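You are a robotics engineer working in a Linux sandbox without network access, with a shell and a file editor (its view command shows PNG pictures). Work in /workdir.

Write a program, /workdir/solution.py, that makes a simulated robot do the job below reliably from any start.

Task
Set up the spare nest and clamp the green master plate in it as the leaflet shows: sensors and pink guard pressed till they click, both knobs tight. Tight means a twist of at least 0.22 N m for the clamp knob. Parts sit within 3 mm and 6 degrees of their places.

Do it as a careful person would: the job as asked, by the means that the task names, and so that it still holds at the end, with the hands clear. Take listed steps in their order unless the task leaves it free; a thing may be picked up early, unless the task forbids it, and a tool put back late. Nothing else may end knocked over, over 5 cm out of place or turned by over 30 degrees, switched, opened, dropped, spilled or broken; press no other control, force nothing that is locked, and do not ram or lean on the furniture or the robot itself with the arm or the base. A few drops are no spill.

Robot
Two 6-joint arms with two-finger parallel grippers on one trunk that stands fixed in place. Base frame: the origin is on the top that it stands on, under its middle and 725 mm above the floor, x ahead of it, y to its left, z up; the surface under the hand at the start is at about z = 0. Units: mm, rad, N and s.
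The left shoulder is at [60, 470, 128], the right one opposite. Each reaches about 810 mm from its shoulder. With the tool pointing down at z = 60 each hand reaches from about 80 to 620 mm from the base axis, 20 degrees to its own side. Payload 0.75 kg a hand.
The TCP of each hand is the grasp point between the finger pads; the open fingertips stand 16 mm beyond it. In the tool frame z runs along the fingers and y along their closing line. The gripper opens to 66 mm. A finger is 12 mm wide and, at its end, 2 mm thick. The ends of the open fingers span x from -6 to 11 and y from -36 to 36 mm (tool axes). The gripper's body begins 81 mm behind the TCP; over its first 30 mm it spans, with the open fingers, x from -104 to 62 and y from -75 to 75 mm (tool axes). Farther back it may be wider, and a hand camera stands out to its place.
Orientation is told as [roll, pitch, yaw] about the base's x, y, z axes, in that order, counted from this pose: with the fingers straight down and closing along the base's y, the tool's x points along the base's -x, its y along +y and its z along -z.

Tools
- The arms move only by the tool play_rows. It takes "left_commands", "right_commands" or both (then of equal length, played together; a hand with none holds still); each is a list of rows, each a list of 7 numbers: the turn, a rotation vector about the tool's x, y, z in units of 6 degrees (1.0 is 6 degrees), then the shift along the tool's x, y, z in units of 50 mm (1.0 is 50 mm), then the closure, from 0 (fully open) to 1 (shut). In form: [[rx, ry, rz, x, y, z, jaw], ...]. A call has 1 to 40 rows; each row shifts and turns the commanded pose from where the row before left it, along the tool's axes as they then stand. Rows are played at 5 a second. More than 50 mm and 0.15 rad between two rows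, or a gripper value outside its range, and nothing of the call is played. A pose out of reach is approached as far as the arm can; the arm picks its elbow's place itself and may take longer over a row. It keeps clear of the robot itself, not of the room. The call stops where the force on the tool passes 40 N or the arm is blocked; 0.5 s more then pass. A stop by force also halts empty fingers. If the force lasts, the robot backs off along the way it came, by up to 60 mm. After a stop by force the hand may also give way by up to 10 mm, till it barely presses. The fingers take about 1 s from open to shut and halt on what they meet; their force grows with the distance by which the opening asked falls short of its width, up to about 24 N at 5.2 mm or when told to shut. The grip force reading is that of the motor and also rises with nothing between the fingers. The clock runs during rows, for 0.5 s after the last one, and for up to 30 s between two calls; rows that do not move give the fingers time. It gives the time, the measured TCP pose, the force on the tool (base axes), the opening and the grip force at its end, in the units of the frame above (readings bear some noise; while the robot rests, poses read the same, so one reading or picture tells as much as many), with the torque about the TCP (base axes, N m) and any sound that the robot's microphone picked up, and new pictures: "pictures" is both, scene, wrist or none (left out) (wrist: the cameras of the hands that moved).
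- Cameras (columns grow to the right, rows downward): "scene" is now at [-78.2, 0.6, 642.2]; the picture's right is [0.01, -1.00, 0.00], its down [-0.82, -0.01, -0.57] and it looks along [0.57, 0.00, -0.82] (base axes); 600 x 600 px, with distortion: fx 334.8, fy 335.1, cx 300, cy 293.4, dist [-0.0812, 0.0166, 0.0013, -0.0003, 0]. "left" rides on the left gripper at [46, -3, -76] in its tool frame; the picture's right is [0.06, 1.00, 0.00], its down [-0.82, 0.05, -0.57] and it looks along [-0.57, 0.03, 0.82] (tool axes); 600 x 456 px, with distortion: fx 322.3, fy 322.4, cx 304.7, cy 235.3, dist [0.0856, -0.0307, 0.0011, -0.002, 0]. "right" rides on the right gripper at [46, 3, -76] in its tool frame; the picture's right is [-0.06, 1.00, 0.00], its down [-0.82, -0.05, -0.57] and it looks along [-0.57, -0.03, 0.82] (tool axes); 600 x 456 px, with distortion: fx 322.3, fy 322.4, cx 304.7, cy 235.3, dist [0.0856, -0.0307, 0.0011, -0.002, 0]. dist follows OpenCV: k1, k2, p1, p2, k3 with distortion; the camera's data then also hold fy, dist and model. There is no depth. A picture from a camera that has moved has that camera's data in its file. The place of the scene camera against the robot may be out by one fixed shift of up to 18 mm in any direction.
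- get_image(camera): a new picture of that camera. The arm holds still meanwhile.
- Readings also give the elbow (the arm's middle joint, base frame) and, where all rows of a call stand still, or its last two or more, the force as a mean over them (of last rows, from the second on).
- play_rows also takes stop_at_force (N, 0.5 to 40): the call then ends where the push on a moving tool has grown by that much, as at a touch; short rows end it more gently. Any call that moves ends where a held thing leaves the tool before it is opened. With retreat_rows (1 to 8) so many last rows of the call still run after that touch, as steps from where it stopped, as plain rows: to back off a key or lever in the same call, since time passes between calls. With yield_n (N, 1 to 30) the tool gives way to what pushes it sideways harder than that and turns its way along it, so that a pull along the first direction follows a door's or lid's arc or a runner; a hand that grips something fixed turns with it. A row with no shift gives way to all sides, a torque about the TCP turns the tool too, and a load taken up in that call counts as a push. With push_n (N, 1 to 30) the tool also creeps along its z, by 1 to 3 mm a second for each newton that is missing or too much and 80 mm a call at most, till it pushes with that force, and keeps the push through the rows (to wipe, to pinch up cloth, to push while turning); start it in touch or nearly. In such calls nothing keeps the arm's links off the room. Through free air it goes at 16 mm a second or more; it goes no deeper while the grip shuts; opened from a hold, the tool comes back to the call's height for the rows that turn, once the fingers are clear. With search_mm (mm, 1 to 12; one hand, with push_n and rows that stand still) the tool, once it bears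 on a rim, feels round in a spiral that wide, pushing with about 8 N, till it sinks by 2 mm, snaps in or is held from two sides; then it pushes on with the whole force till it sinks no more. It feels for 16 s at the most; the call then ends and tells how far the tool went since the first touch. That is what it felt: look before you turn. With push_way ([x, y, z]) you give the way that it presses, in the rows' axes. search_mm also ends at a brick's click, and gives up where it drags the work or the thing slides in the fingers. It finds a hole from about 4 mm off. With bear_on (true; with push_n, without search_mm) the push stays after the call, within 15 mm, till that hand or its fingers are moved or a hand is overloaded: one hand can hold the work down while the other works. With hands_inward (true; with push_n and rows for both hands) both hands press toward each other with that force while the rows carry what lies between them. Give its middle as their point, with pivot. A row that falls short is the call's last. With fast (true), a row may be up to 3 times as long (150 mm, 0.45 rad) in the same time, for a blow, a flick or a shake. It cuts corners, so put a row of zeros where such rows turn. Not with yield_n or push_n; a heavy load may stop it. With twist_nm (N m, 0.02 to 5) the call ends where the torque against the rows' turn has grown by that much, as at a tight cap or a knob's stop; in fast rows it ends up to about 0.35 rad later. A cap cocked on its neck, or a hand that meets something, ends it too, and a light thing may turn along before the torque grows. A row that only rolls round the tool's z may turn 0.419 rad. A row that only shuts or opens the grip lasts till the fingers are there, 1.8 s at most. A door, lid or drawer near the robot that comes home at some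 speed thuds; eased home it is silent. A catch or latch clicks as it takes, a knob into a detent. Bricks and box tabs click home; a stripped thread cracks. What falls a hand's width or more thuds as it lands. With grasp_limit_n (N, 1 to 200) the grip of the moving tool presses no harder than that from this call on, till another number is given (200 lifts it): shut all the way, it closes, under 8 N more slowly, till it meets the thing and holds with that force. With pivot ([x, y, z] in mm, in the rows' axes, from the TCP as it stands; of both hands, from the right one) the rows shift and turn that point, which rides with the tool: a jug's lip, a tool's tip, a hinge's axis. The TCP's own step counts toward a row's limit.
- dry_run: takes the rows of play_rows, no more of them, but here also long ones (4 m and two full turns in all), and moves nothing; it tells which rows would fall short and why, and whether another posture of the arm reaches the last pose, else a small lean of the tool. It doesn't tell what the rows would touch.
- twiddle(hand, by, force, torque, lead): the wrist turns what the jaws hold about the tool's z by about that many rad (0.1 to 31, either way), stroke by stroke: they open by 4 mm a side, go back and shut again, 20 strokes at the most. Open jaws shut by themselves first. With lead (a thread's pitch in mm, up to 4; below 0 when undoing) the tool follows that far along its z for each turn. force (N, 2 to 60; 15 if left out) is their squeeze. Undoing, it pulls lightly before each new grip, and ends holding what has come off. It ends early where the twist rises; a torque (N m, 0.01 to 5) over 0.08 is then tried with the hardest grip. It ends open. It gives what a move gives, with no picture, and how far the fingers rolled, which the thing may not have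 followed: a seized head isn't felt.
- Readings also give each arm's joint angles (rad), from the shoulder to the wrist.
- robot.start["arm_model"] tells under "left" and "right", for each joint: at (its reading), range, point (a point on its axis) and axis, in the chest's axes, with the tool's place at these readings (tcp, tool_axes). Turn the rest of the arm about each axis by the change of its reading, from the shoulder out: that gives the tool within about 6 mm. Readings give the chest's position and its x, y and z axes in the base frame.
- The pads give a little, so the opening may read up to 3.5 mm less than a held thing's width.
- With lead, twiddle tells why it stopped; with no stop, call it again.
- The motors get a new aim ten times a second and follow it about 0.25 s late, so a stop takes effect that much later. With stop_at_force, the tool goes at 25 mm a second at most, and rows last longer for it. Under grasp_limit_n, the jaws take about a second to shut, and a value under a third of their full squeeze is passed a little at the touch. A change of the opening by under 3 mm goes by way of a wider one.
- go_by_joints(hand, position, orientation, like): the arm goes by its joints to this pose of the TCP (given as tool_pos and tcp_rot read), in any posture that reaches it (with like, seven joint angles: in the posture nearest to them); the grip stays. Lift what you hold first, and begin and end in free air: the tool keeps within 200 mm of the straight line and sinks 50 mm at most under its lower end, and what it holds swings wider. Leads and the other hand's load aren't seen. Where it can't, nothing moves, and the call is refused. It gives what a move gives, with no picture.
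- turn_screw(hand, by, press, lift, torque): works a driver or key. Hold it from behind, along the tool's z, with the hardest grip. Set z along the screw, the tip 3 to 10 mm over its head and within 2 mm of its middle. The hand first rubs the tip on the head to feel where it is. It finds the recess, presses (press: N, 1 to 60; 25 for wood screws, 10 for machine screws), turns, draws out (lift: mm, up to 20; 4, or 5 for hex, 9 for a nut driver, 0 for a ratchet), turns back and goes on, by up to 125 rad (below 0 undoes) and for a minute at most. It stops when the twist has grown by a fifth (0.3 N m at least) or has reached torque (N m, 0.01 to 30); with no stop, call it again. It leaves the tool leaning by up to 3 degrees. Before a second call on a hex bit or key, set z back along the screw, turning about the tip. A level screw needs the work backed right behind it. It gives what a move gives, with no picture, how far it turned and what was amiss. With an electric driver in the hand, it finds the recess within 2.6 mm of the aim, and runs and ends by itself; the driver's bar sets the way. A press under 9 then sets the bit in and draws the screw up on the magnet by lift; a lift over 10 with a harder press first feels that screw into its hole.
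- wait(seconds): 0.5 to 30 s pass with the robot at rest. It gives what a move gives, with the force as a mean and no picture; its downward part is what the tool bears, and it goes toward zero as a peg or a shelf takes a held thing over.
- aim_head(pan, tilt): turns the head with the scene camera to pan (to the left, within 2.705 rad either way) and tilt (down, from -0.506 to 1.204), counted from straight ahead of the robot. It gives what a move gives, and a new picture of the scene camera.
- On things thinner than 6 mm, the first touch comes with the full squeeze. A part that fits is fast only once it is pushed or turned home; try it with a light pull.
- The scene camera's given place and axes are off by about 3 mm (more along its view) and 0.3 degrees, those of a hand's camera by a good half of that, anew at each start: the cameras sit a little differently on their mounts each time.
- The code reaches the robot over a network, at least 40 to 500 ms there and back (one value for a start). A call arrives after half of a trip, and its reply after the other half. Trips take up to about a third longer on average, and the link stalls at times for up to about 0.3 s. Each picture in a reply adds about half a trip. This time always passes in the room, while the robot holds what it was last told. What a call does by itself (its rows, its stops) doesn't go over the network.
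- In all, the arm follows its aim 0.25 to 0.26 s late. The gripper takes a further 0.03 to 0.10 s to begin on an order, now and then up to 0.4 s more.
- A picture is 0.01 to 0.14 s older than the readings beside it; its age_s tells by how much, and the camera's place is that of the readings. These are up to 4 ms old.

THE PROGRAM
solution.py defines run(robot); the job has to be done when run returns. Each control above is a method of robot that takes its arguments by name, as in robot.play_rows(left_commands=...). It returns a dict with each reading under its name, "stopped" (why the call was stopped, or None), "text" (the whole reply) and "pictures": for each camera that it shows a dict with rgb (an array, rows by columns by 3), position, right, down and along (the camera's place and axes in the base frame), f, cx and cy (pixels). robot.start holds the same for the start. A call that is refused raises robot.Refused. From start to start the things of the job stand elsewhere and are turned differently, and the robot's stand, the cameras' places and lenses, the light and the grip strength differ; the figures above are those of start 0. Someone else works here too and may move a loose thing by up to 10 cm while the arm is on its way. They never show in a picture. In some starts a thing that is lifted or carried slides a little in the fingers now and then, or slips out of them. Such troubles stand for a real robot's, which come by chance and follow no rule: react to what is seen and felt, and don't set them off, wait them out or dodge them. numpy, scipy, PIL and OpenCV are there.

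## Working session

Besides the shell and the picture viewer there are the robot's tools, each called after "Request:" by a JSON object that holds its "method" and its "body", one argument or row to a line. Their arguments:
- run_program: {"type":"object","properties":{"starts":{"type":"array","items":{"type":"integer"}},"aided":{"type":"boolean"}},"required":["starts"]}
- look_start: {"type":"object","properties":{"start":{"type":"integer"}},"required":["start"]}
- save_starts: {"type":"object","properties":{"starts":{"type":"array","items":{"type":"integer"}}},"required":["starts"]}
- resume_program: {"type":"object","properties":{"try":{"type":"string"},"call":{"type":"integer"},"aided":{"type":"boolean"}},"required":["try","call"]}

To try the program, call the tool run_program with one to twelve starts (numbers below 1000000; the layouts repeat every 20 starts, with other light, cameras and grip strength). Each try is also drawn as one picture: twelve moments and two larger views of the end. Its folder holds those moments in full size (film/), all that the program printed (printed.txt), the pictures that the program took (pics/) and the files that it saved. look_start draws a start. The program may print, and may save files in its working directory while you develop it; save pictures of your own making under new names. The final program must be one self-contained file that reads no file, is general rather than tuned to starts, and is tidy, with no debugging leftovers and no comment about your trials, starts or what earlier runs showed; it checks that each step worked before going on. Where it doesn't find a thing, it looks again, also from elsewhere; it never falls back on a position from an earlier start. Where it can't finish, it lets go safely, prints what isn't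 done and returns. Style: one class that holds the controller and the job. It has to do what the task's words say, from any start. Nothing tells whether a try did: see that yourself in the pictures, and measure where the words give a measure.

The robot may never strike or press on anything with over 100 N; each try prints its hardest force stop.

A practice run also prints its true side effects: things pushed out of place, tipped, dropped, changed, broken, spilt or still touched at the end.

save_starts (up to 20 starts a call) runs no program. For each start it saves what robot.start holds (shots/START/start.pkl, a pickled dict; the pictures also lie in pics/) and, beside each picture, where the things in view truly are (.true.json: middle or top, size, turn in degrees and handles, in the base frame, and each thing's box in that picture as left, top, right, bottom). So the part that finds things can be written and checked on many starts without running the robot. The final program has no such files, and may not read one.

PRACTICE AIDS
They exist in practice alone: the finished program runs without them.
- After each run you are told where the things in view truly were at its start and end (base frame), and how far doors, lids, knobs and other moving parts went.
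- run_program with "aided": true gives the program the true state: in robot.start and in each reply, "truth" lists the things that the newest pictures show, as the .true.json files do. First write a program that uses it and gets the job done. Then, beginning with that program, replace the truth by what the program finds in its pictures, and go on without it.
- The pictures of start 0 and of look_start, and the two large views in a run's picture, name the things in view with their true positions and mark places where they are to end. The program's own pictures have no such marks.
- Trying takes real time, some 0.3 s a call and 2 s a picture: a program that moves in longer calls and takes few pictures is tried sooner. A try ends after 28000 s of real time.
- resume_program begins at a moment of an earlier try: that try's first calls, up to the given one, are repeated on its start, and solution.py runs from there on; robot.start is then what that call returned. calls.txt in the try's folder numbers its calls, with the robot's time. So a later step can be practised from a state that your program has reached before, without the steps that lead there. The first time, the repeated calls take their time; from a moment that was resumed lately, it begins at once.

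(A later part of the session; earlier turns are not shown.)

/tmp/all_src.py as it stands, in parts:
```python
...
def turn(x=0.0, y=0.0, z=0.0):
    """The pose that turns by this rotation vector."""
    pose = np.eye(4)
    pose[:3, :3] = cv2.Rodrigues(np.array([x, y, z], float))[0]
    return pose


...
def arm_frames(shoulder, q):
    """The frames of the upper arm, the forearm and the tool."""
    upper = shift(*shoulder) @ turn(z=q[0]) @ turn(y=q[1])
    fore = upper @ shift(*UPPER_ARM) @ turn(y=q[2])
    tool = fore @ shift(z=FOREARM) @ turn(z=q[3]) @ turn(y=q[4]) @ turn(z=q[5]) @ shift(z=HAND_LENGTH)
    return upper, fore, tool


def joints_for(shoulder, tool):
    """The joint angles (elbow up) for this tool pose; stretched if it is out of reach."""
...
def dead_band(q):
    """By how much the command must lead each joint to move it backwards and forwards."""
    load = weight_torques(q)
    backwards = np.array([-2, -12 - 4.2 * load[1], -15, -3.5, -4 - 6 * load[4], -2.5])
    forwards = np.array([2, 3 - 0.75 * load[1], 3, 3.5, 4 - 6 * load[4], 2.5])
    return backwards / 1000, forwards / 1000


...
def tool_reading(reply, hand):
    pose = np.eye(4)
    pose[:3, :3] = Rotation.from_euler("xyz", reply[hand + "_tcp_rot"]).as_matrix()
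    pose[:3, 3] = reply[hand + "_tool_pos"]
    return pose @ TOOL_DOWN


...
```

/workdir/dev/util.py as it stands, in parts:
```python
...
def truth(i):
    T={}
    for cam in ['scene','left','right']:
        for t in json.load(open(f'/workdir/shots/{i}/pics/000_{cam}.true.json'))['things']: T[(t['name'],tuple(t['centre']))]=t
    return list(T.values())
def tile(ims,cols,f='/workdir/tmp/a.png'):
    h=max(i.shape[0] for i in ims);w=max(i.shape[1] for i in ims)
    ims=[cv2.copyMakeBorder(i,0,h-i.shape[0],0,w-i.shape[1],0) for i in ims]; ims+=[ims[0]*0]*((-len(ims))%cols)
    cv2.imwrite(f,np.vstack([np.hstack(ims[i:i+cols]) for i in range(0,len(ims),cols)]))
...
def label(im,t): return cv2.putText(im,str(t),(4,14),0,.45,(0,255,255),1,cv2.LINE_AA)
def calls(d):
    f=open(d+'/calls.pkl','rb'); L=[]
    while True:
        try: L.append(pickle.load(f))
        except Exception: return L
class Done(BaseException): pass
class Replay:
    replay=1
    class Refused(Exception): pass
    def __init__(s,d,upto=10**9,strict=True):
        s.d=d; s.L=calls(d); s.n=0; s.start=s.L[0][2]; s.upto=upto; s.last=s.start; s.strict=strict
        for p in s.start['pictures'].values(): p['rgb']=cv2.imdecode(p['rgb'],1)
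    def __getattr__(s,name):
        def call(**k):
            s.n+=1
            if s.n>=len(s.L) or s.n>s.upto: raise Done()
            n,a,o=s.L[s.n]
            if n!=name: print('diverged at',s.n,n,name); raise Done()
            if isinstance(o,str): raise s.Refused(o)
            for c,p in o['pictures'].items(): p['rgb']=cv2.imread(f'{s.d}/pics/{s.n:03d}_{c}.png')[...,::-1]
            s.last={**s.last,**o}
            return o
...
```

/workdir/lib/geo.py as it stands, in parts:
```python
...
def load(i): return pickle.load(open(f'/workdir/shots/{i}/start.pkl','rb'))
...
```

```bash
cd /workdir/runs/013_start0 && cat notes.txt | cut -c1-420 && ls
```

```text
16 plan sensor 0.15208278193513655 -6.000000000000001
18 measure sensor share 0.49 n 50 step [ 6.07 -0.87  0.72] [0.06 0.06 0.06] sd [0.37 0.24 1.  ]
20 measure sensor share 0.51 n 54 step [0.28 0.14 0.07] [-0.03 -0.12 -0.33] sd [0.27 0.16 0.56]
22 pre [-0.46 -0.34  1.85] [ 0.02  0.57 -0.46]
25 held sensor share 0.69 n 37 step [ 0.2   0.6  -0.42] [ 0.05 -2.77  0.  ] sd [0.26 0.16 0.48]
25 held [ -24.37 -419.74   45.75] [  0.75  -2.95 -87.2 ] F [ 0.6 -1.  -8.7] w 16.8 
27 held sensor share 0.42 n 22 step [ 0.64 -0.02 -0.29] [ 0.47  1.42 -0.03] sd [0.32 0.18 0.51]
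27 nest nest share 0.81 n 133 step [ 0.24 -0.02 -0.62] [-0.04  0.01  0.03] sd [0.14 0.15 0.27]
32 above [ 0.2   0.11 16.73] [ 1.02 -1.08  0.22] F [ 5.4  7.8 -1.4] w 16.7 
33 press [ 2.01  2.8  11.  ] [ 2.28 -1.8   0.23] F [ 6.7 12.3  9. ] w 16.7 time_s: 74.9
34 search [0.58 0.14 0.04] [ 3.99 -2.69 -0.18] F [ 7.3 13.3  6.6] w 16.8 time_s: 82.2 | the right tool went since the first touch: [-1.9, -3.9, -10.9] | heard: snap | stopped in row 2 (right hand): it sank and bears again, or is held from two sides; the commanded pose is now the measured one
35 click [ 1.89  2.04 -1.33] [ 5.39 -3.48 -0.31] F [ -9.1 -10.3  20.1] w 16.9 time_s: 85.0
38 measure sensor share 0.61 n 58 step [-0.81 -1.41  4.16] [-0.22  0.14 -2.16] sd [0.19 0.26 0.52]
38 plan pin 0.008318294679527554 0.0
40 measure pin share 0.82 n 115 step [ 7.65  0.33 -3.68] [ 0.15 -0.34  0.44] sd [0.24 0.09 0.81]
42 measure pin share 0.79 n 114 step [ 0.38  0.06 -0.43] [-0.05 -0.02 -0.78] sd [0.16 0.07 0.4 ]
47 pre [ 0.39 -0.81  0.21] [-0.21  0.2  -0.04]
50 held pin share 0.51 n 36 step [-0.35 -0.42  0.74] [-1.39 -0.09  0.01] sd [0.39 0.14 0.77]
50 held [  -5.14 -341.72   40.39] [  1.54   0.72 -41.31] F [ 1.5 -0.2 -8.4] w 13.1 
52 held pin share 0.49 n 34 step [-0.06 -0.17  0.09] [-0.79 -0.05  0.01] sd [0.34 0.13 0.67]
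52 nest nest share 0.47 n 85 step [ 0.05 -0.45 -1.34] [ 0.12 -0.   -0.22] sd [0.16 0.14 0.41]
56 above [ 0.2   0.12 12.89] [-0.38 -0.05 -0.24] F [-2.6 -3.3  1.7] w 13.1 
57 press [ 2.65  2.33 -4.36] [ 0.1  -0.3  -0.21] F [-0.2  3.4  4.7] w 13.1 time_s: 123.7
60 measure pin share 0.84 n 71 step [-1.27 -0.36 -1.52] [0.02 0.01 0.55] sd [0.22 0.29 0.74]
60 plan pin 0.7427546764546924 -12.000000000000002
62 measure pin share 0.74 n 111 step [ 7.18  1.1  -5.75] [ 0.12 -0.39  0.64] sd [0.3  0.13 0.7 ]
64 measure pin share 0.76 n 109 step [ 1.01 -0.25  0.1 ] [ 0.06 -0.04  0.69] sd [0.22 0.09 0.35]
67 pre [ 0.65 -0.45  0.68] [-0.26  0.3   0.18]
70 held pin share 0.51 n 42 step [-0.03  0.04 -0.43] [-0.81 -0.59  0.18] sd [0.32 0.1  0.67]
70 held [-254.55  -58.07   38.37] [  1.    -0.23 -25.24] F [-0.3  1.5 -7. ] w 13.4 
72 held pin share 0.48 n 40 step [-0.44  0.46  0.08] [-0.25 -0.7   0.07] sd [0.29 0.09 0.62]
72 nest nest share 0.65 n 58 step [1.93 0.41 1.47] [0.02 0.01 0.05] sd [0.12 0.11 0.21]
77 above [-0.1  -0.5  16.88] [-0.02 -0.2  -0.27] F [14.  15.9 -0.9] w 13.4 
78 press [3.9  0.61 5.46] [ 1.04 -1.38 -0.38] F [13.  15.3  7.7] w 13.4 time_s: 159.5
79 search [ 3.58  2.38 -5.07] [ 2.09 -1.87 -0.44] F [-14.1 -14.3  -2.6] w 13.4 time_s: 162.9 | the right tool went since the first touch: [-1.0, 1.0, -10.6] | stopped in row 2 (right hand): it sank and bears again, or is held from two sides; the commanded pose is now the measured one
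82 measure pin share 0.62 n 54 step [-0.4   1.43 -0.83] [-0.01 -0.02 -2.54] sd [0.38 0.35 0.85]
82 plan post 2.698890890841769 -29.999999999999996
84 measure post share 0.84 n 52 step [6.53 0.05 0.29] [ 0.03  0.05 -0.01] sd [0.64 0.16 0.7 ]
86 measure post share 0.80 n 63 step [ 1.09 -0.46  0.08] [ 0.09 -0.08 -0.48] sd [0.35 0.12 0.28]
89 pre [0.27 0.3  1.6 ] [ 0.17  0.14 -0.12]
92 held post share 0.63 n 39 step [-0.92  0.73  0.41] [-0.02  1.83  0.06] sd [0.41 0.12 0.51]
92 held [   9.48 -319.27   51.39] [ -0.68   1.7  -30.16] F [-1.4 -0.8 -6.7] w 14.6 
94 held post share 0.62 n 39 step [-0.04 -0.06  0.14] [ 0.03  0.15 -0.02] sd [0.35 0.1  0.41]
94 nest nest share 0.83 n 75 step [ 1.07 -0.49  1.81] [-0.01 -0.01  0.14] sd [0.22 0.31 0.4 ]
99 above [-0.29 -2.16 16.67] [ 0.04  0.49 -0.24] F [10.  10.4 -3.2] w 14.6 
100 press [3.79 0.44 8.14] [ 1.4  -1.03 -0.21] F [8.6 9.6 4.4] w 14.6 time_s: 198.6
101 search [8.62 5.57 4.47] [ 2.72 -3.24 -2.34] F [-3.5 -8.4 12.9] w 14.7 time_s: 216.2 | the right tool went since the first touch: [2.2, 4.1, -4.1]
104 measure post share 0.28 n 15 step [-2.8   0.02 -0.32] [0.04 0.03 8.67] sd [0.48 0.35 0.26]
104 plan pillar 0.11176443786280593 0.0
106 measure pillar share 0.89 n 96 step [ 4.72  1.3  -2.71] [-0.04 -0.03 -0.19] sd [0.1  0.13 0.46]
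108 measure pillar share 0.87 n 94 step [ 0.11 -0.07 -0.12] [-0.07  0.02 -0.2 ] sd [0.08 0.12 0.22]
110 pre [0.36 0.39 1.07] [-0.31  0.17 -0.46]
113 held pillar share 0.74 n 63 step [ 0.16  0.7  -0.31] [ 0.04  0.03 -0.39] sd [0.08 0.08 0.15]
113 held [-226.66  -36.37   32.86] [-0.06 -0.05  8.81] F [ 0.5  2.  -7.4] w 23.2 
calls.pkl
calls.txt
dbg_018_measure.jpg
dbg_020_measure.jpg
dbg_025_held.jpg
dbg_027_held.jpg
dbg_027_nest.jpg
dbg_038_measure.jpg
dbg_040_measure.jpg
dbg_042_measure.jpg
dbg_050_held.jpg
dbg_052_held.jpg
dbg_052_nest.jpg
dbg_060_measure.jpg
dbg_062_measure.jpg
dbg_064_measure.jpg
dbg_070_held.jpg
dbg_072_held.jpg
dbg_072_nest.jpg
dbg_082_measure.jpg
dbg_084_measure.jpg
dbg_086_measure.jpg
dbg_092_held.jpg
dbg_094_held.jpg
dbg_094_nest.jpg
dbg_104_measure.jpg
dbg_106_measure.jpg
dbg_108_measure.jpg
dbg_113_held.jpg
film
film.png
notes.txt
pics
printed.txt
solution.py
```

View /workdir/runs/013_start0/film.png

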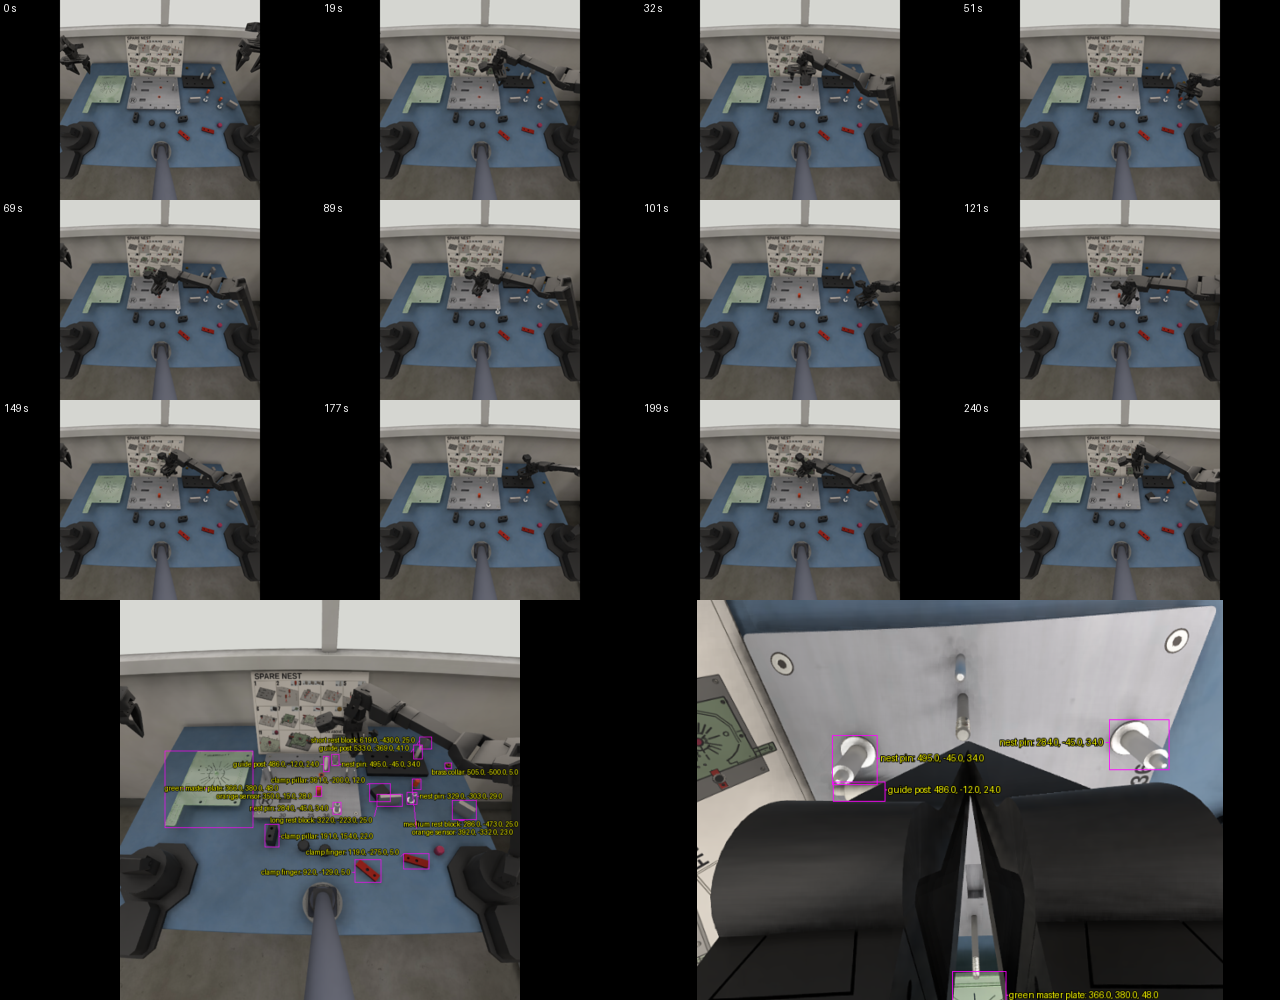

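```bash
cd /workdir && cat > dev/tl.py <<'E'
import sys,cv2,glob,numpy as np
# tl.py cols scale files...
cols=int(sys.argv[1]); k=float(sys.argv[2]); ims=[]
for f in sys.argv[3:]:
    im=cv2.imread(f)
    if '/pics/' in f or f.startswith('pics/'):
        if 'scene' not in f: im=np.ascontiguousarray(im[::-1,::-1])
        cv2.putText(im,f.split('/')[-1],(4,14),0,.5,(0,255,255),1,cv2.LINE_AA)
    ims.append(cv2.resize(im,None,fx=k,fy=k,interpolation=cv2.INTER_AREA if k<1 else cv2.INTER_CUBIC))
h=max(i.shape[0] for i in ims);w=max(i.shape[1] for i in ims)
ims=[cv2.copyMakeBorder(i,0,h-i.shape[0],0,w-i.shape[1],0) for i in ims]; ims+=[ims[0]*0]*((-len(ims))%cols)
cv2.imwrite('/workdir/tmp/a.png',np.vstack([np.hstack(ims[i:i+cols]) for i in range(0,len(ims),cols)]))
E
python dev/tl.py 6 0.9 runs/013_start0/dbg_*.jpg
```

```text
(no output)
```

View /workdir/tmp/a.png

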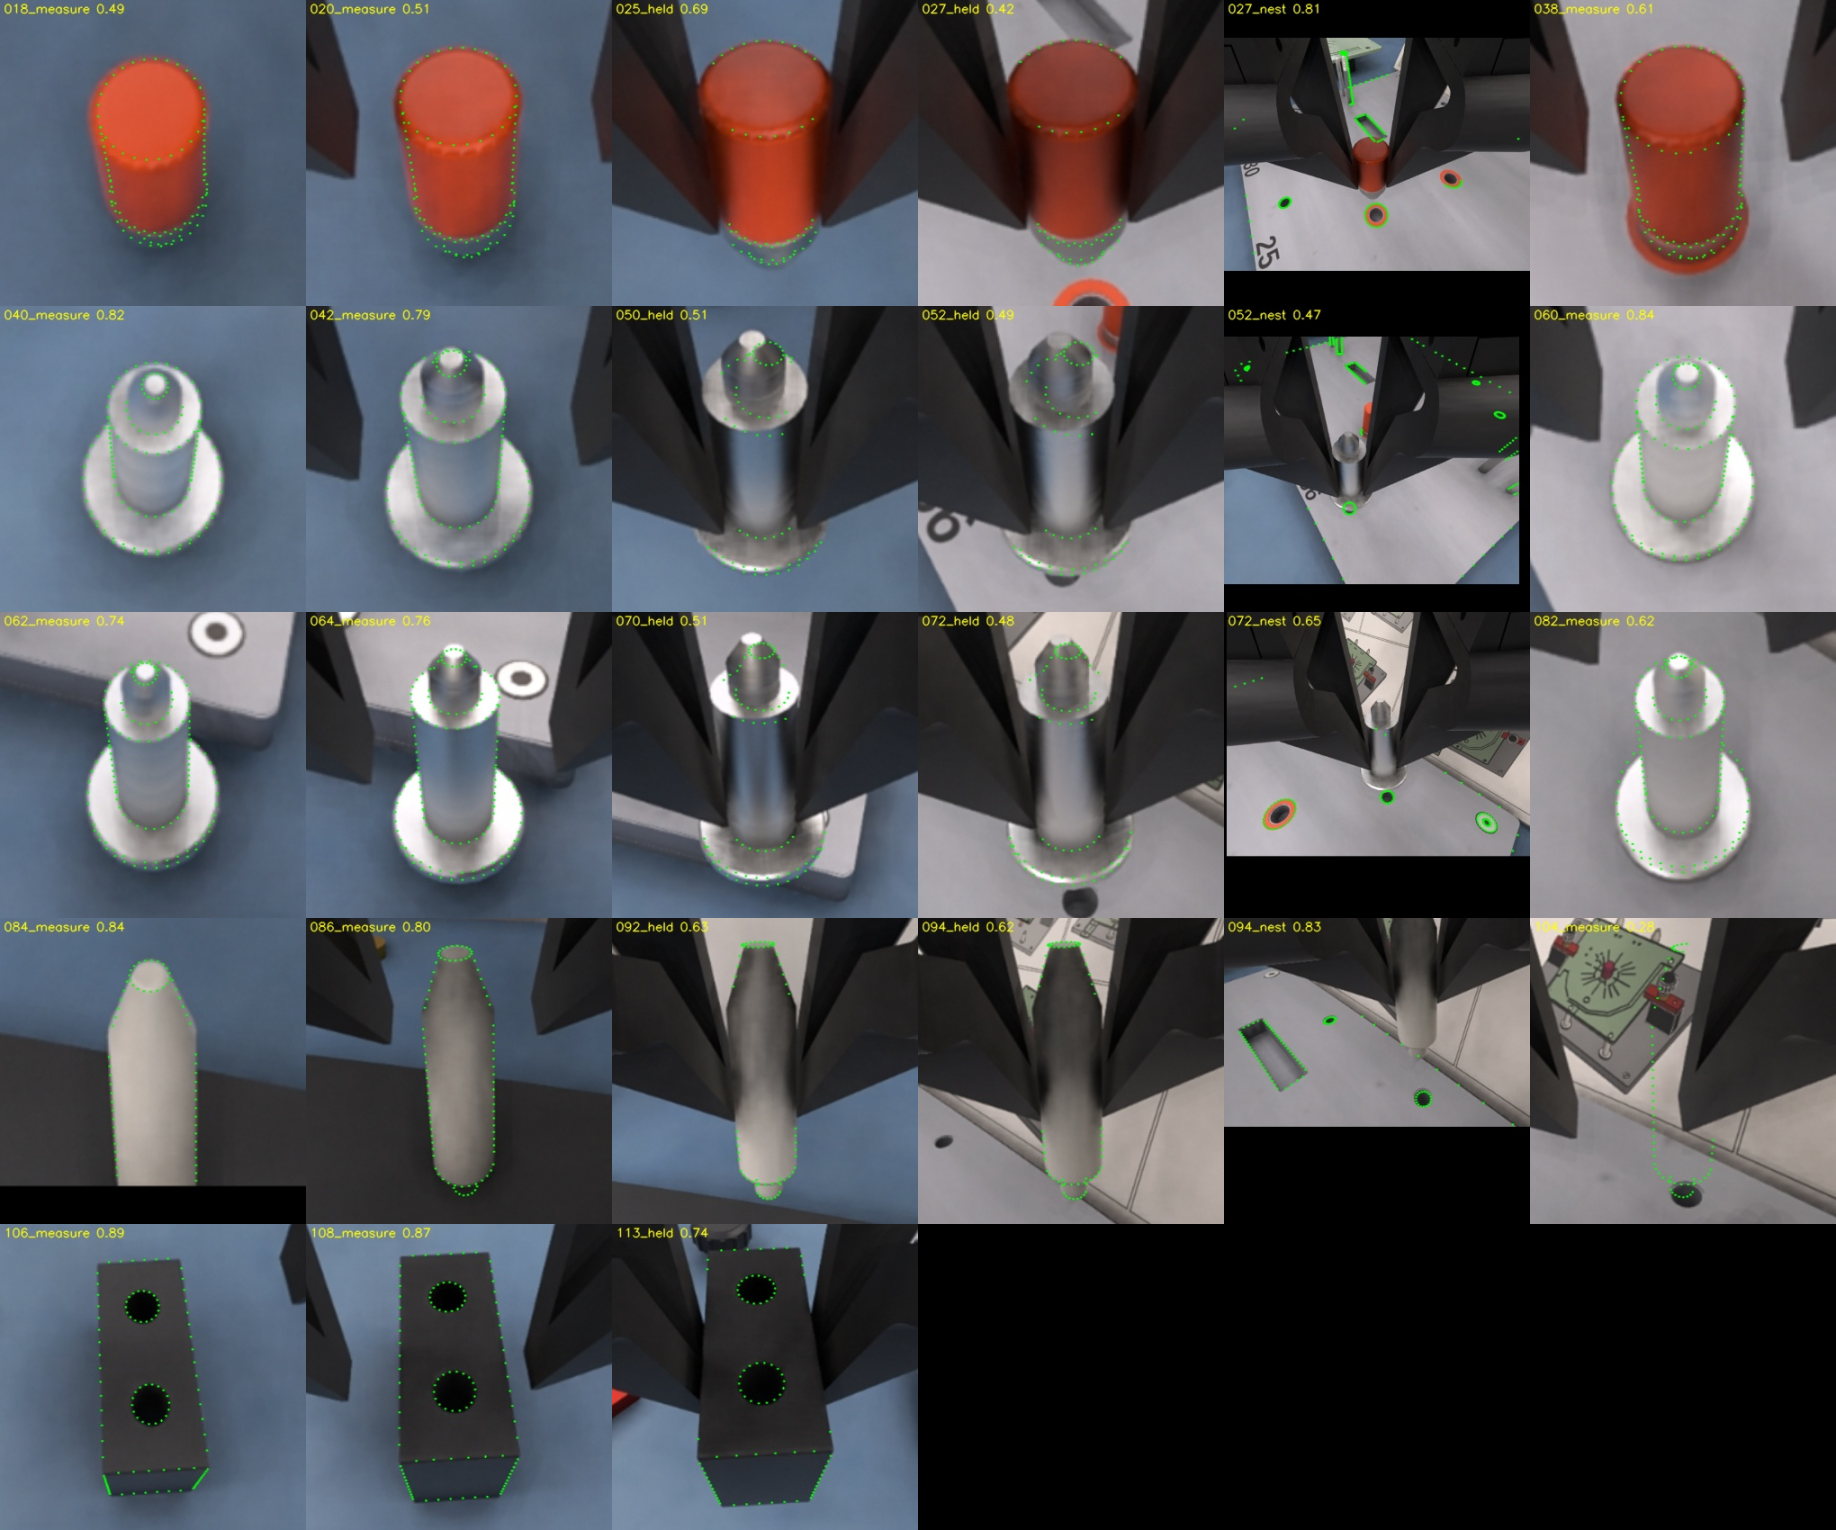

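```bash
cd /workdir && sed -n '92,116p' runs/013_start0/calls.txt | cut -c1-200; ls runs/013_start0/film; python - <<'E'
exec(open('/workdir/dev/util.py').read())
seen=set()
for i in range(20):
    for t in truth(i):
        if t['name'] not in seen: seen.add(t['name']); print({k:v for k,v in t.items() if k not in('box',)})
L=calls('runs/013_start0')
print(L[114][2]['text'])
r=np.array(L[114][1]['right_commands']); print(r)
E
python dev/tl.py 3 1 runs/013_start0/pics/{094,104,113,052,072,027}_right.png
```

```text
92 183.9 s get_image
93 187.9 s play_rows
94 188.2 s get_image
95 190.3 s play_rows
96 191.7 s play_rows
97 193.0 s play_rows
98 194.4 s play_rows
99 195.8 s play_rows
100 198.6 s play_rows
101 216.2 s play_rows
102 217.5 s play_rows
103 219.5 s play_rows
104 219.8 s get_image
105 225.4 s play_rows
106 225.7 s get_image
107 228.8 s play_rows
108 229.0 s get_image
109 231.3 s play_rows
110 232.7 s play_rows
111 234.2 s play_rows
112 236.2 s play_rows
113 236.5 s get_image
114 239.7 s play_rows
00_0s.png
01_19s.png
02_32s.png
03_51s.png
04_69s.png
05_89s.png
06_101s.png
07_121s.png
08_149s.png
09_177s.png
10_199s.png
11_240s.png
{'name': 'nest pin', 'centre': [276.0, -388.0, 29.0], 'size': [27.0, 27.0, 58.0], 'yaw': 64.0, 'tilt': 0, 'foot_top_z': [0.0, 59.0]}
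{'name': 'guide post', 'centre': [533.0, -311.0, 41.0], 'size': [16.0, 16.0, 71.0], 'yaw': -90.0, 'tilt': 0, 'foot_top_z': [5.0, 76.0]}
{'name': 'long rest block', 'centre': [322.0, -223.0, 25.0], 'size': [72.0, 14.0, 50.0], 'yaw': 94.0, 'tilt': 0, 'foot_top_z': [0.0, 50.0]}
{'name': 'medium rest block', 'centre': [286.0, -473.0, 25.0], 'size': [56.0, 18.0, 50.0], 'yaw': 49.0, 'tilt': 0, 'foot_top_z': [0.0, 50.0]}
{'name': 'short rest block', 'centre': [619.0, -430.0, 25.0], 'size': [40.0, 22.0, 50.0], 'yaw': -171.0, 'tilt': 0, 'foot_top_z': [0.0, 50.0]}
{'name': 'clamp pillar', 'centre': [183.0, -129.0, 22.0], 'size': [53.0, 24.0, 43.0], 'yaw': 99.0, 'tilt': 0, 'foot_top_z': [0.0, 43.0]}
{'name': 'clamp finger', 'centre': [92.0, -129.0, 5.0], 'size': [71.0, 22.0, 10.0], 'yaw': -132.0, 'tilt': 0, 'foot_top_z': [0.0, 10.0]}
{'name': 'brass collar', 'centre': [505.0, -500.0, 5.0], 'size': [22.0, 22.0, 9.0], 'yaw': -103.0, 'tilt': 0, 'foot_top_z': [0.0, 9.0]}
{'name': 'green master plate', 'centre': [366.0, 380.0, 48.0], 'size': [223.0, 323.0, 15.0], 'yaw': -90.0, 'tilt': 0, 'foot_top_z': [40.0, 55.0]}
{'name': 'orange sensor', 'centre': [326.0, -403.0, 23.0], 'size': [18.0, 18.0, 45.0], 'yaw': -132.0, 'tilt': 0, 'foot_top_z': [0.0, 45.0]}
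time_s: 239.7
left_tool_pos: [308.6, 469.0, 323.3]
left_tcp_rot: [-0.003, -0.116, -0.002]
left_contact_force: [-0.3, -0.4, 0.0]
left_torque: [-0.01, 0.0, 0.01]
left_grip_width: 66.1
left_grasp_force: 0.1
left_joint angles: [0.002, -0.391, 0.0, 1.646, 0.003, 1.773, 0.002]
left_elbow: [2.3, 470.3, 425.6]
right_tool_pos: [413.8, -92.9, 150.2]
right_tcp_rot: [-0.042, 0.079, 1.608]
right_contact_force: [9.9, 11.1, 5.5]
right_torque: [-0.2, 0.23, -0.02]
right_grip_width: 0.1
right_grasp_force: 13.8
right_joint angles: [0.85, 0.621, 0.0, 0.909, -0.086, 1.641, -0.764]
right_elbow: [207.4, -302.1, 335.8]
right joints allow a turn about the tool's z of: [3.665, -2.269]
chest position: [-0.1, -0.0, 128.0]
chest axes: [[1.0, 0.0, 0.0], [0.0, 1.0, 0.0], [0.0, 0.0, 1.0]]
head pan, tilt: [0.007, 0.969]
stopped in row 10 (right hand): the held thing left the tool; the commanded pose is now the measured one
[[-0.14  0.23  0.04 -0.02 -0.13  0.15  1.  ]
 [-0.01  0.03  0.16 -0.12 -0.41 -0.14  1.  ]
 [-0.06  0.02  0.29 -0.16 -0.68 -0.22  1.  ]
 [-0.02  0.04  0.28 -0.08 -0.71 -0.21  1.  ]
 [-0.03  0.04  0.28 -0.   -0.72 -0.19  1.  ]
 [-0.03  0.04  0.29  0.08 -0.72 -0.17  1.  ]
 [-0.04  0.03  0.3   0.16 -0.71 -0.15  1.  ]
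 [-0.03  0.02  0.18  0.14 -0.42 -0.08  1.  ]
 [-0.01  0.01  0.06  0.05 -0.14 -0.02  1.  ]
 [-0.   -0.    0.    0.    0.    0.    1.  ]][ WARN:0@0.037] global loadsave.cpp:275 findDecoder imread_('runs/013_start0/pics/094_right.png'): can't open/read file: check file path/integrity
Traceback (most recent call last):
  File "/workdir/dev/tl.py", line 7, in <module>
    if 'scene' not in f: im=np.ascontiguousarray(im[::-1,::-1])
                                                 ~~^^^^^^^^^^^
TypeError: 'NoneType' object is not subscriptable
```

View /workdir/tmp/a.png

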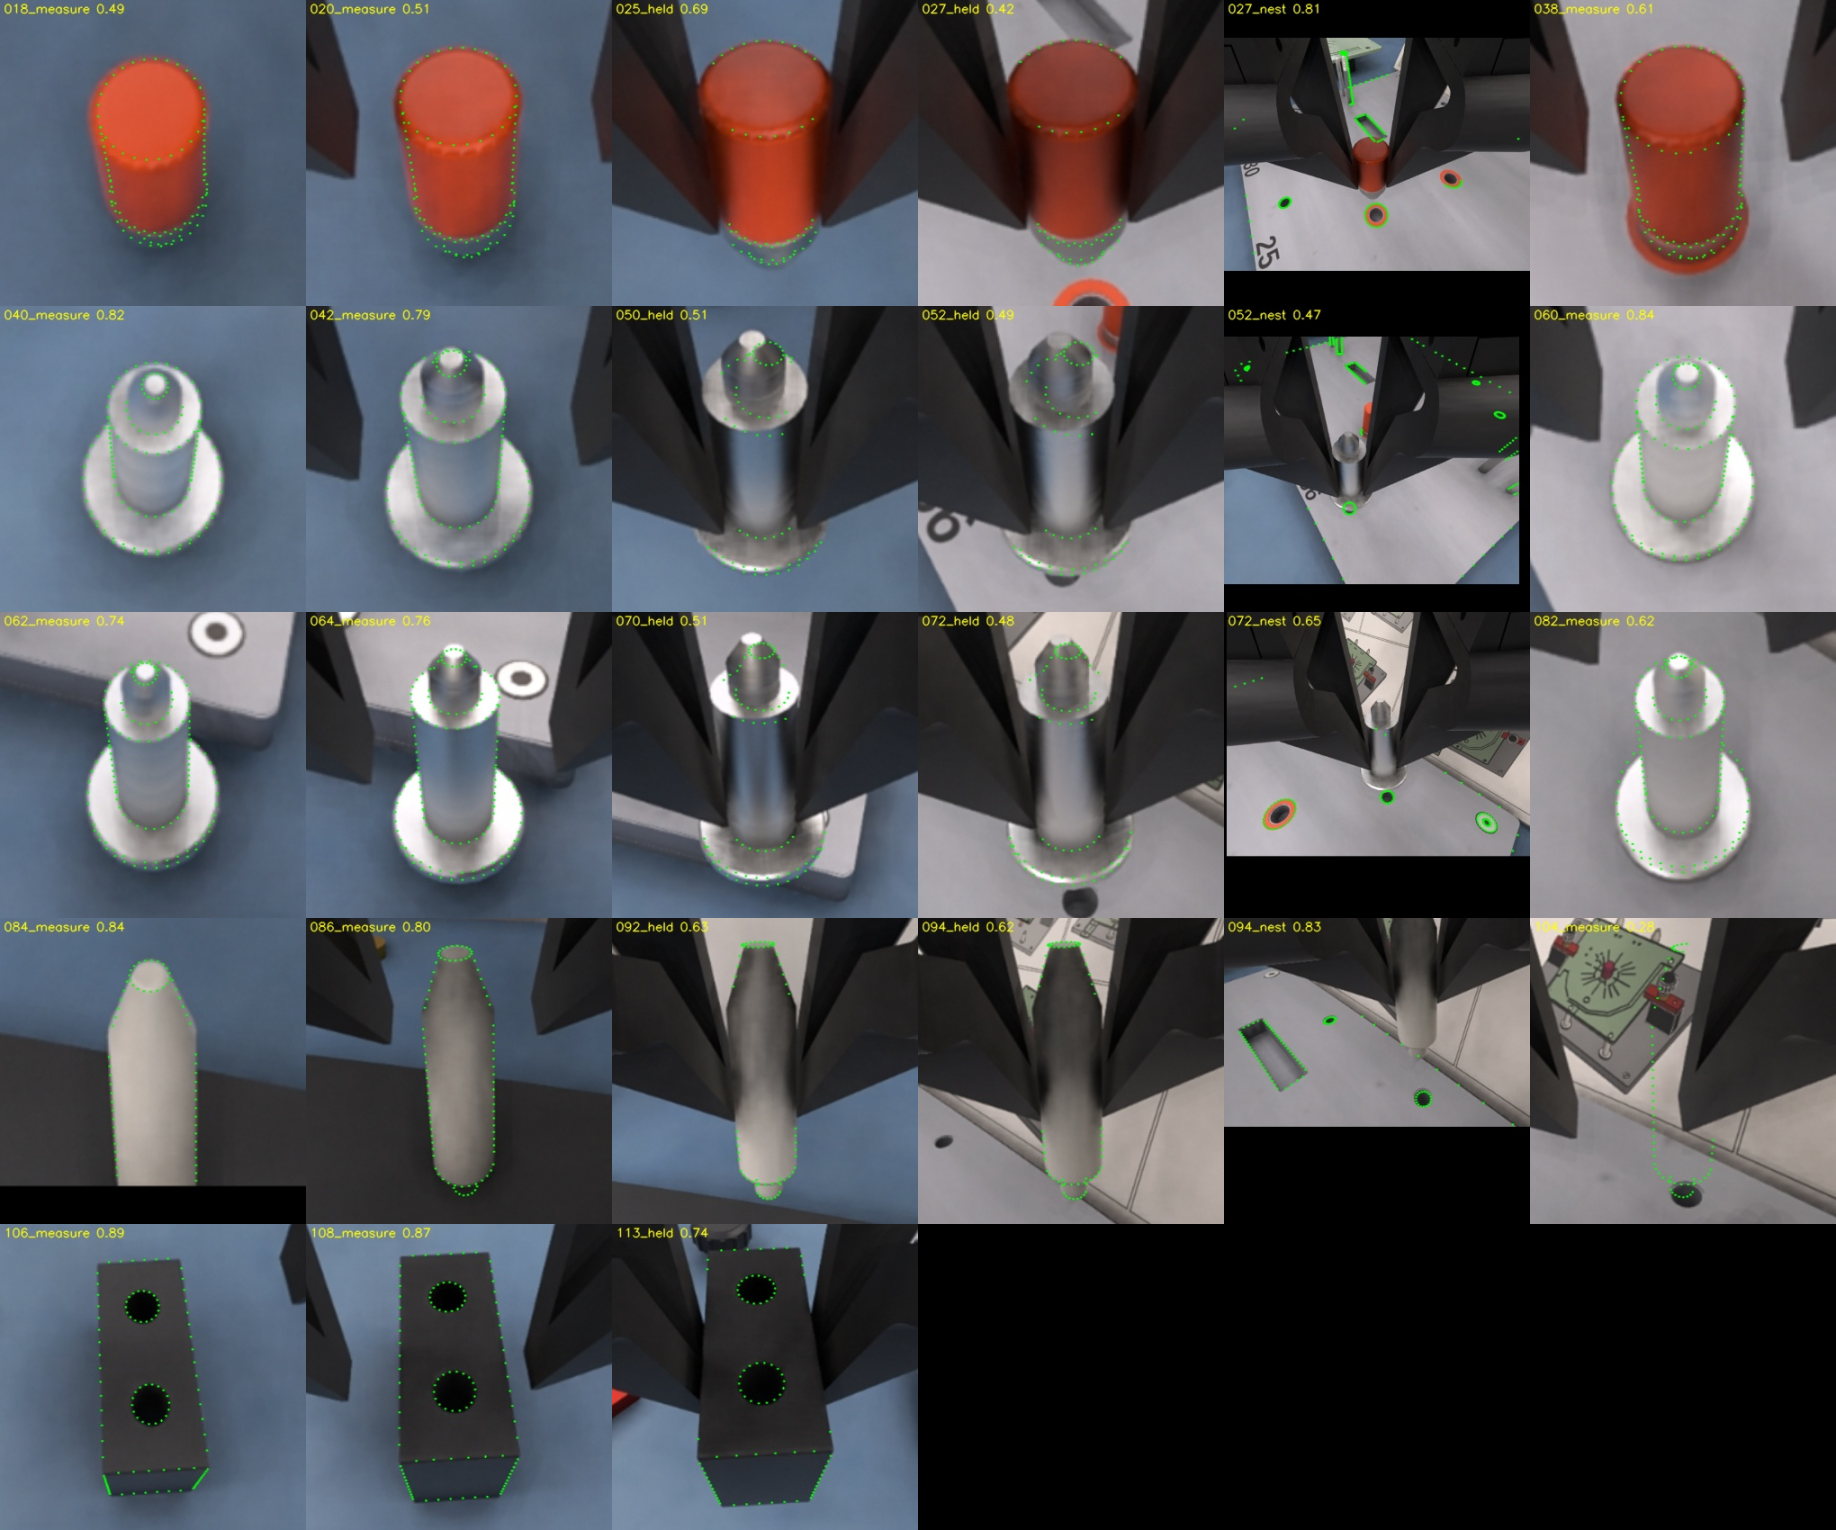

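```bash
cd /workdir && ls runs/013_start0/pics | tr '\n' ' '; grep get_image runs/013_start0/calls.txt | cut -d' ' -f1 | tr '\n' ' '
```

```text
000_left.json 000_left.png 000_right.json 000_right.png 000_scene.json 000_scene.png 003_scene.json 003_scene.png 006_right.json 006_right.png 008_right.json 008_right.png 011_right.json 011_right.png 014_right.json 014_right.png 017_right.json 017_right.png 020_right.json 020_right.png 024_right.json 024_right.png 027_right.json 027_right.png 033_right.json 033_right.png 036_right.json 036_right.png 051_right.json 051_right.png 054_right.json 054_right.png 056_right.json 056_right.png 066_right.json 066_right.png 069_right.json 069_right.png 078_right.json 078_right.png 081_right.json 081_right.png 083_right.json 083_right.png 090_right.json 090_right.png 093_right.json 093_right.png 105_right.json 105_right.png 107_right.json 107_right.png 109_right.json 109_right.png 116_right.json 116_right.png 119_right.json 119_right.png 131_right.json 131_right.png 133_right.json 133_right.png 136_right.json 136_right.png 141_right.json 141_right.png 3 5 7 9 11 13 15 18 20 25 27 38 40 42 50 52 60 62 64 70 72 82 84 86 92 94 104 106 108 113 
```

```bash
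cd /workdir && python - <<'E'
s=open('dev/util.py').read()
s=s.replace("""def calls(d):
    f=open(d+'/calls.pkl','rb'); L=[]
    while True:
        try: L.append(pickle.load(f))
        except Exception: return L""","""def calls(d):
    f=open(d+'/calls.pkl','rb'); L=[]
    while True:
        try: L.append(pickle.load(f))
        except Exception: break
    files={c:[x for x in sorted(glob.glob(f'{d}/pics/*_{c}.png'),key=lambda x:int(x.split('/')[-1].split('_')[0])) if '/000_' not in x] for c in ('left','right','scene')}
    for n,a,o in L[1:]:
        if isinstance(o,dict):
            for c,p in o['pictures'].items(): p['file']=files[c].pop(0) if files[c] else None
    return L
def pic(L,n):
    (c,p),=L[n][2]['pictures'].items(); im=cv2.imread(p['file'])
    return label(np.ascontiguousarray(im if c=='scene' else im[::-1,::-1]),n)""")
s=s.replace("cv2.imread(f'{s.d}/pics/{s.n:03d}_{c}.png')[...,::-1]","cv2.imread(p['file'])[...,::-1]")
open('dev/util.py','w').write(s)
open('dev/pics.py','w').write('''exec(open('/workdir/dev/util.py').read())
L=calls(glob.glob('/workdir/runs/'+sys.argv[1]+'*')[0]); k=float(sys.argv[3])
tile([cv2.resize(pic(L,int(n)),None,fx=k,fy=k,interpolation=cv2.INTER_AREA) for n in sys.argv[4:]],int(sys.argv[2]))
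''')
E
python dev/pics.py 013 3 0.8 94 104 113 52 72 27
```

```text
(no output)
```

View /workdir/tmp/a.png

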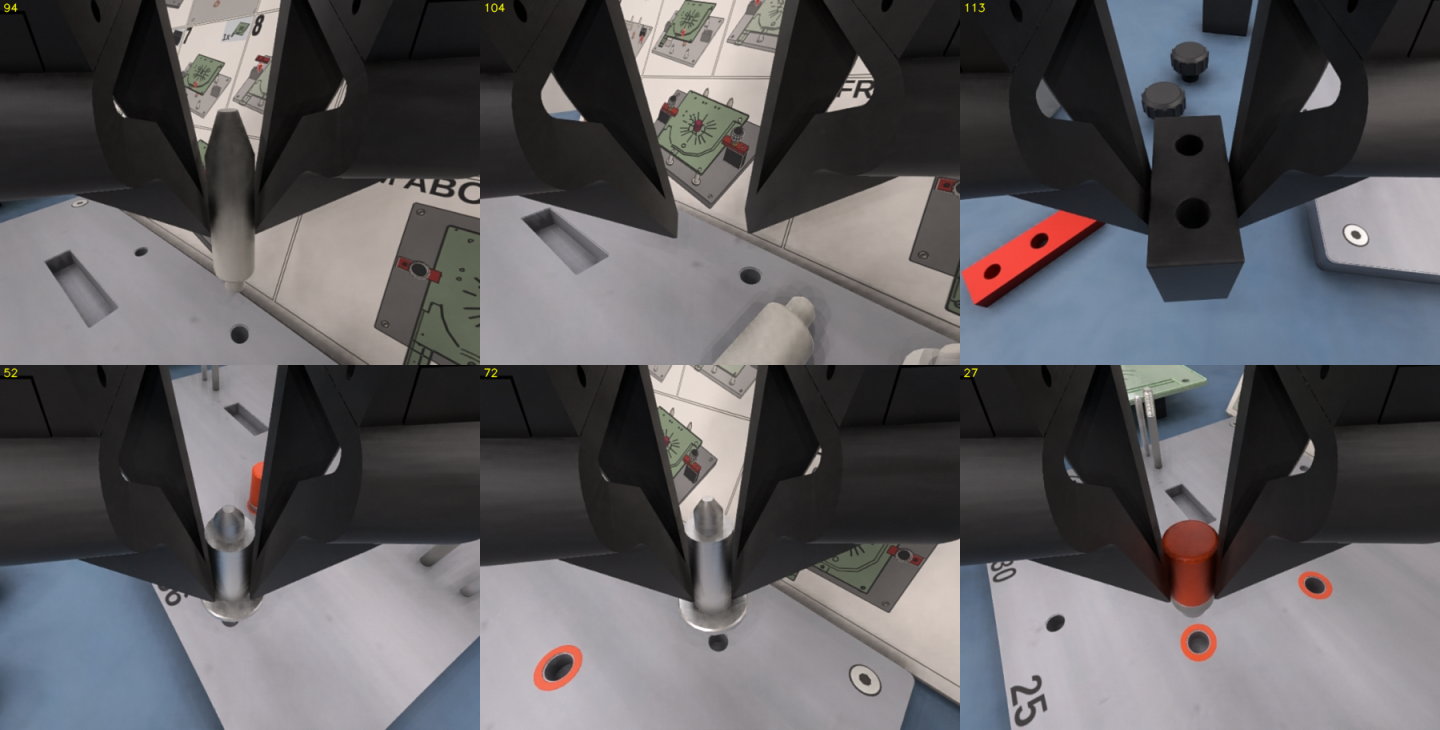

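```bash
cd /workdir && cat > tmp/aimlog.py <<'E'
exec(open('/workdir/dev/util.py').read())
d=glob.glob('/workdir/runs/'+sys.argv[1]+'*')[0]; L=calls(d); h=sys.argv[2]; sel=eval(sys.argv[3])
sh=np.array([60,470 if h=='left' else -470,128.]); T=tool_reading(L[0][2],h); q=joints_for(sh,T); C=arm_frames(sh,q+np.mean(dead_band(q),0))[2]
np.set_printoptions(precision=1)
for n,(name,k,o) in enumerate(L):
    if name!='play_rows' or h+'_commands' not in k: continue
    c0=joints_for(sh,C); q0=q; T0=T
    for r in k[h+'_commands']:
        t=turn(*np.array(r[:3])*np.radians(6)); t[:3,3]=np.array(r[3:6])*50; C=C@t
    T=tool_reading(o,h); q=joints_for(sh,T); c=joints_for(sh,C)
    if n in sel: print(n,len(k[h+'_commands']),'q3 %.2f'%q[2],'dc',(c-c0)*1e3,'dq',(q-q0)*1e3,'lead',(c-q)*1e3,'dT',T[:3,3]-T0[:3,3],'push' if 'push_n' in k else '')
    if o['stopped']: C=arm_frames(sh,q+np.mean(dead_band(q),0))[2]
E
python tmp/aimlog.py 013 right "[*range(19,35)]"
```

```text
19 6 q3 2.33 dc [ -10.1  100.4   57.3   -0.1 -153.5   -1.6] dq [  -7.2  101.    60.3   -0.7 -160.9    5. ] lead [-1.9 -3.3 -4.9  1.6  0.2 -7.7] dT [  4.4   2.9 -42.2] 
21 5 q3 2.36 dc [  5.3  52.2  33.9 -16.4 -87.   19.9] dq [  5.9  56.1  31.8 -14.8 -86.3  22.3] lead [ -2.4  -7.2  -2.8  -0.   -0.4 -10.1] dT [  0.    1.7 -22.2] 
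22 3 q3 2.36 dc [ -1.9   0.   -0.   -6.3 -21.1   0.3] dq [ -0.3   1.    0.8  -1.4 -18.5  -6.2] lead [-3.9 -8.2 -3.6 -4.9 -3.1 -3.6] dT [ 3.   1.3 -0.3] 
23 2 q3 2.37 dc [0. 0. 0. 0. 0. 0.] dq [-0.8 -0.4  0.4  0.2 -0.5 -2.9] lead [-3.1 -7.8 -4.  -5.1 -2.6 -0.7] dT [ 0.  -0.2  0. ] 
24 6 q3 2.29 dc [   0.2 -134.   -89.8   24.3  196.5  -34.5] dq [   1.1 -119.   -74.    16.   194.4  -23.5] lead [ -3.9 -22.9 -19.7   3.2  -0.4 -11.8] dT [-1.9 -2.8 49.5] 
26 18 q3 0.77 dc [  721.7   969.7 -1497.9    95.6   525.5  -856. ] dq [  715.4   985.7 -1517.1   101.8   529.9  -865.7] lead [  2.4 -39.   -0.6  -3.   -4.8  -2.1] dT [ 27.  423.4   9.8] 
28 7 q3 0.91 dc [  -8.2   39.6  123.6    9.3 -137.2   -5.8] dq [  -1.3    8.7  135.9    8.3 -146.7   -0.7] lead [ -4.5  -8.1 -12.9  -1.9   4.6  -7.1] dT [ -1.8  -0.7 -45.6] 
29 3 q3 0.91 dc [ -5.8   0.1  -0.2   0.1 -17.7  -1.3] dq [ -6.3   2.3   0.9   1.  -13.8  -8.4] lead [ -4.  -10.3 -13.9  -2.8   0.7  -0. ] dT [ 4.   0.3 -1.4] 
30 3 q3 0.92 dc [  4.2 -53.9  -0.4  -6.6   9.3   6.9] dq [  0.  -21.3   7.9  -4.9   1.8   9. ] lead [  0.1 -42.9 -22.2  -4.5   8.2  -2.1] dT [ 0.5 -1.   9.7] 
31 3 q3 0.94 dc [  1.9  -0.2  31.5  -0.1 -23.    0.1] dq [  1.8  -2.5  20.6  -0.8 -12.7   4.9] lead [  0.3 -40.6 -11.3  -3.7  -2.1  -6.9] dT [-1.9 -1.5 -4.8] 
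32 3 q3 0.94 dc [ 0.4 -0.   0.   0.5 -9.9 -4.8] dq [  0.7  -1.5   1.   -0.8 -11.3  -8.1] lead [ -0.  -39.2 -12.3  -2.4  -0.6  -3.5] dT [0.8 2.  0.7] 
33 10 q3 0.98 dc [0. 0. 0. 0. 0. 0.] dq [ -0.6  -7.2  34.9   1.2 -52.9  -1.6] lead [  0.6 -32.  -47.2  -3.6  52.3  -1.9] dT [ 1.1  2.1 -5.9] push
34 2 q3 1.08 dc [0. 0. 0. 0. 0. 0.] dq [  -1.   -35.7  107.2    2.1 -105.3    4.5] lead [   1.6    3.7 -154.4   -5.7  157.6   -6.3] dT [ -2.5  -3.5 -11.2] push
```

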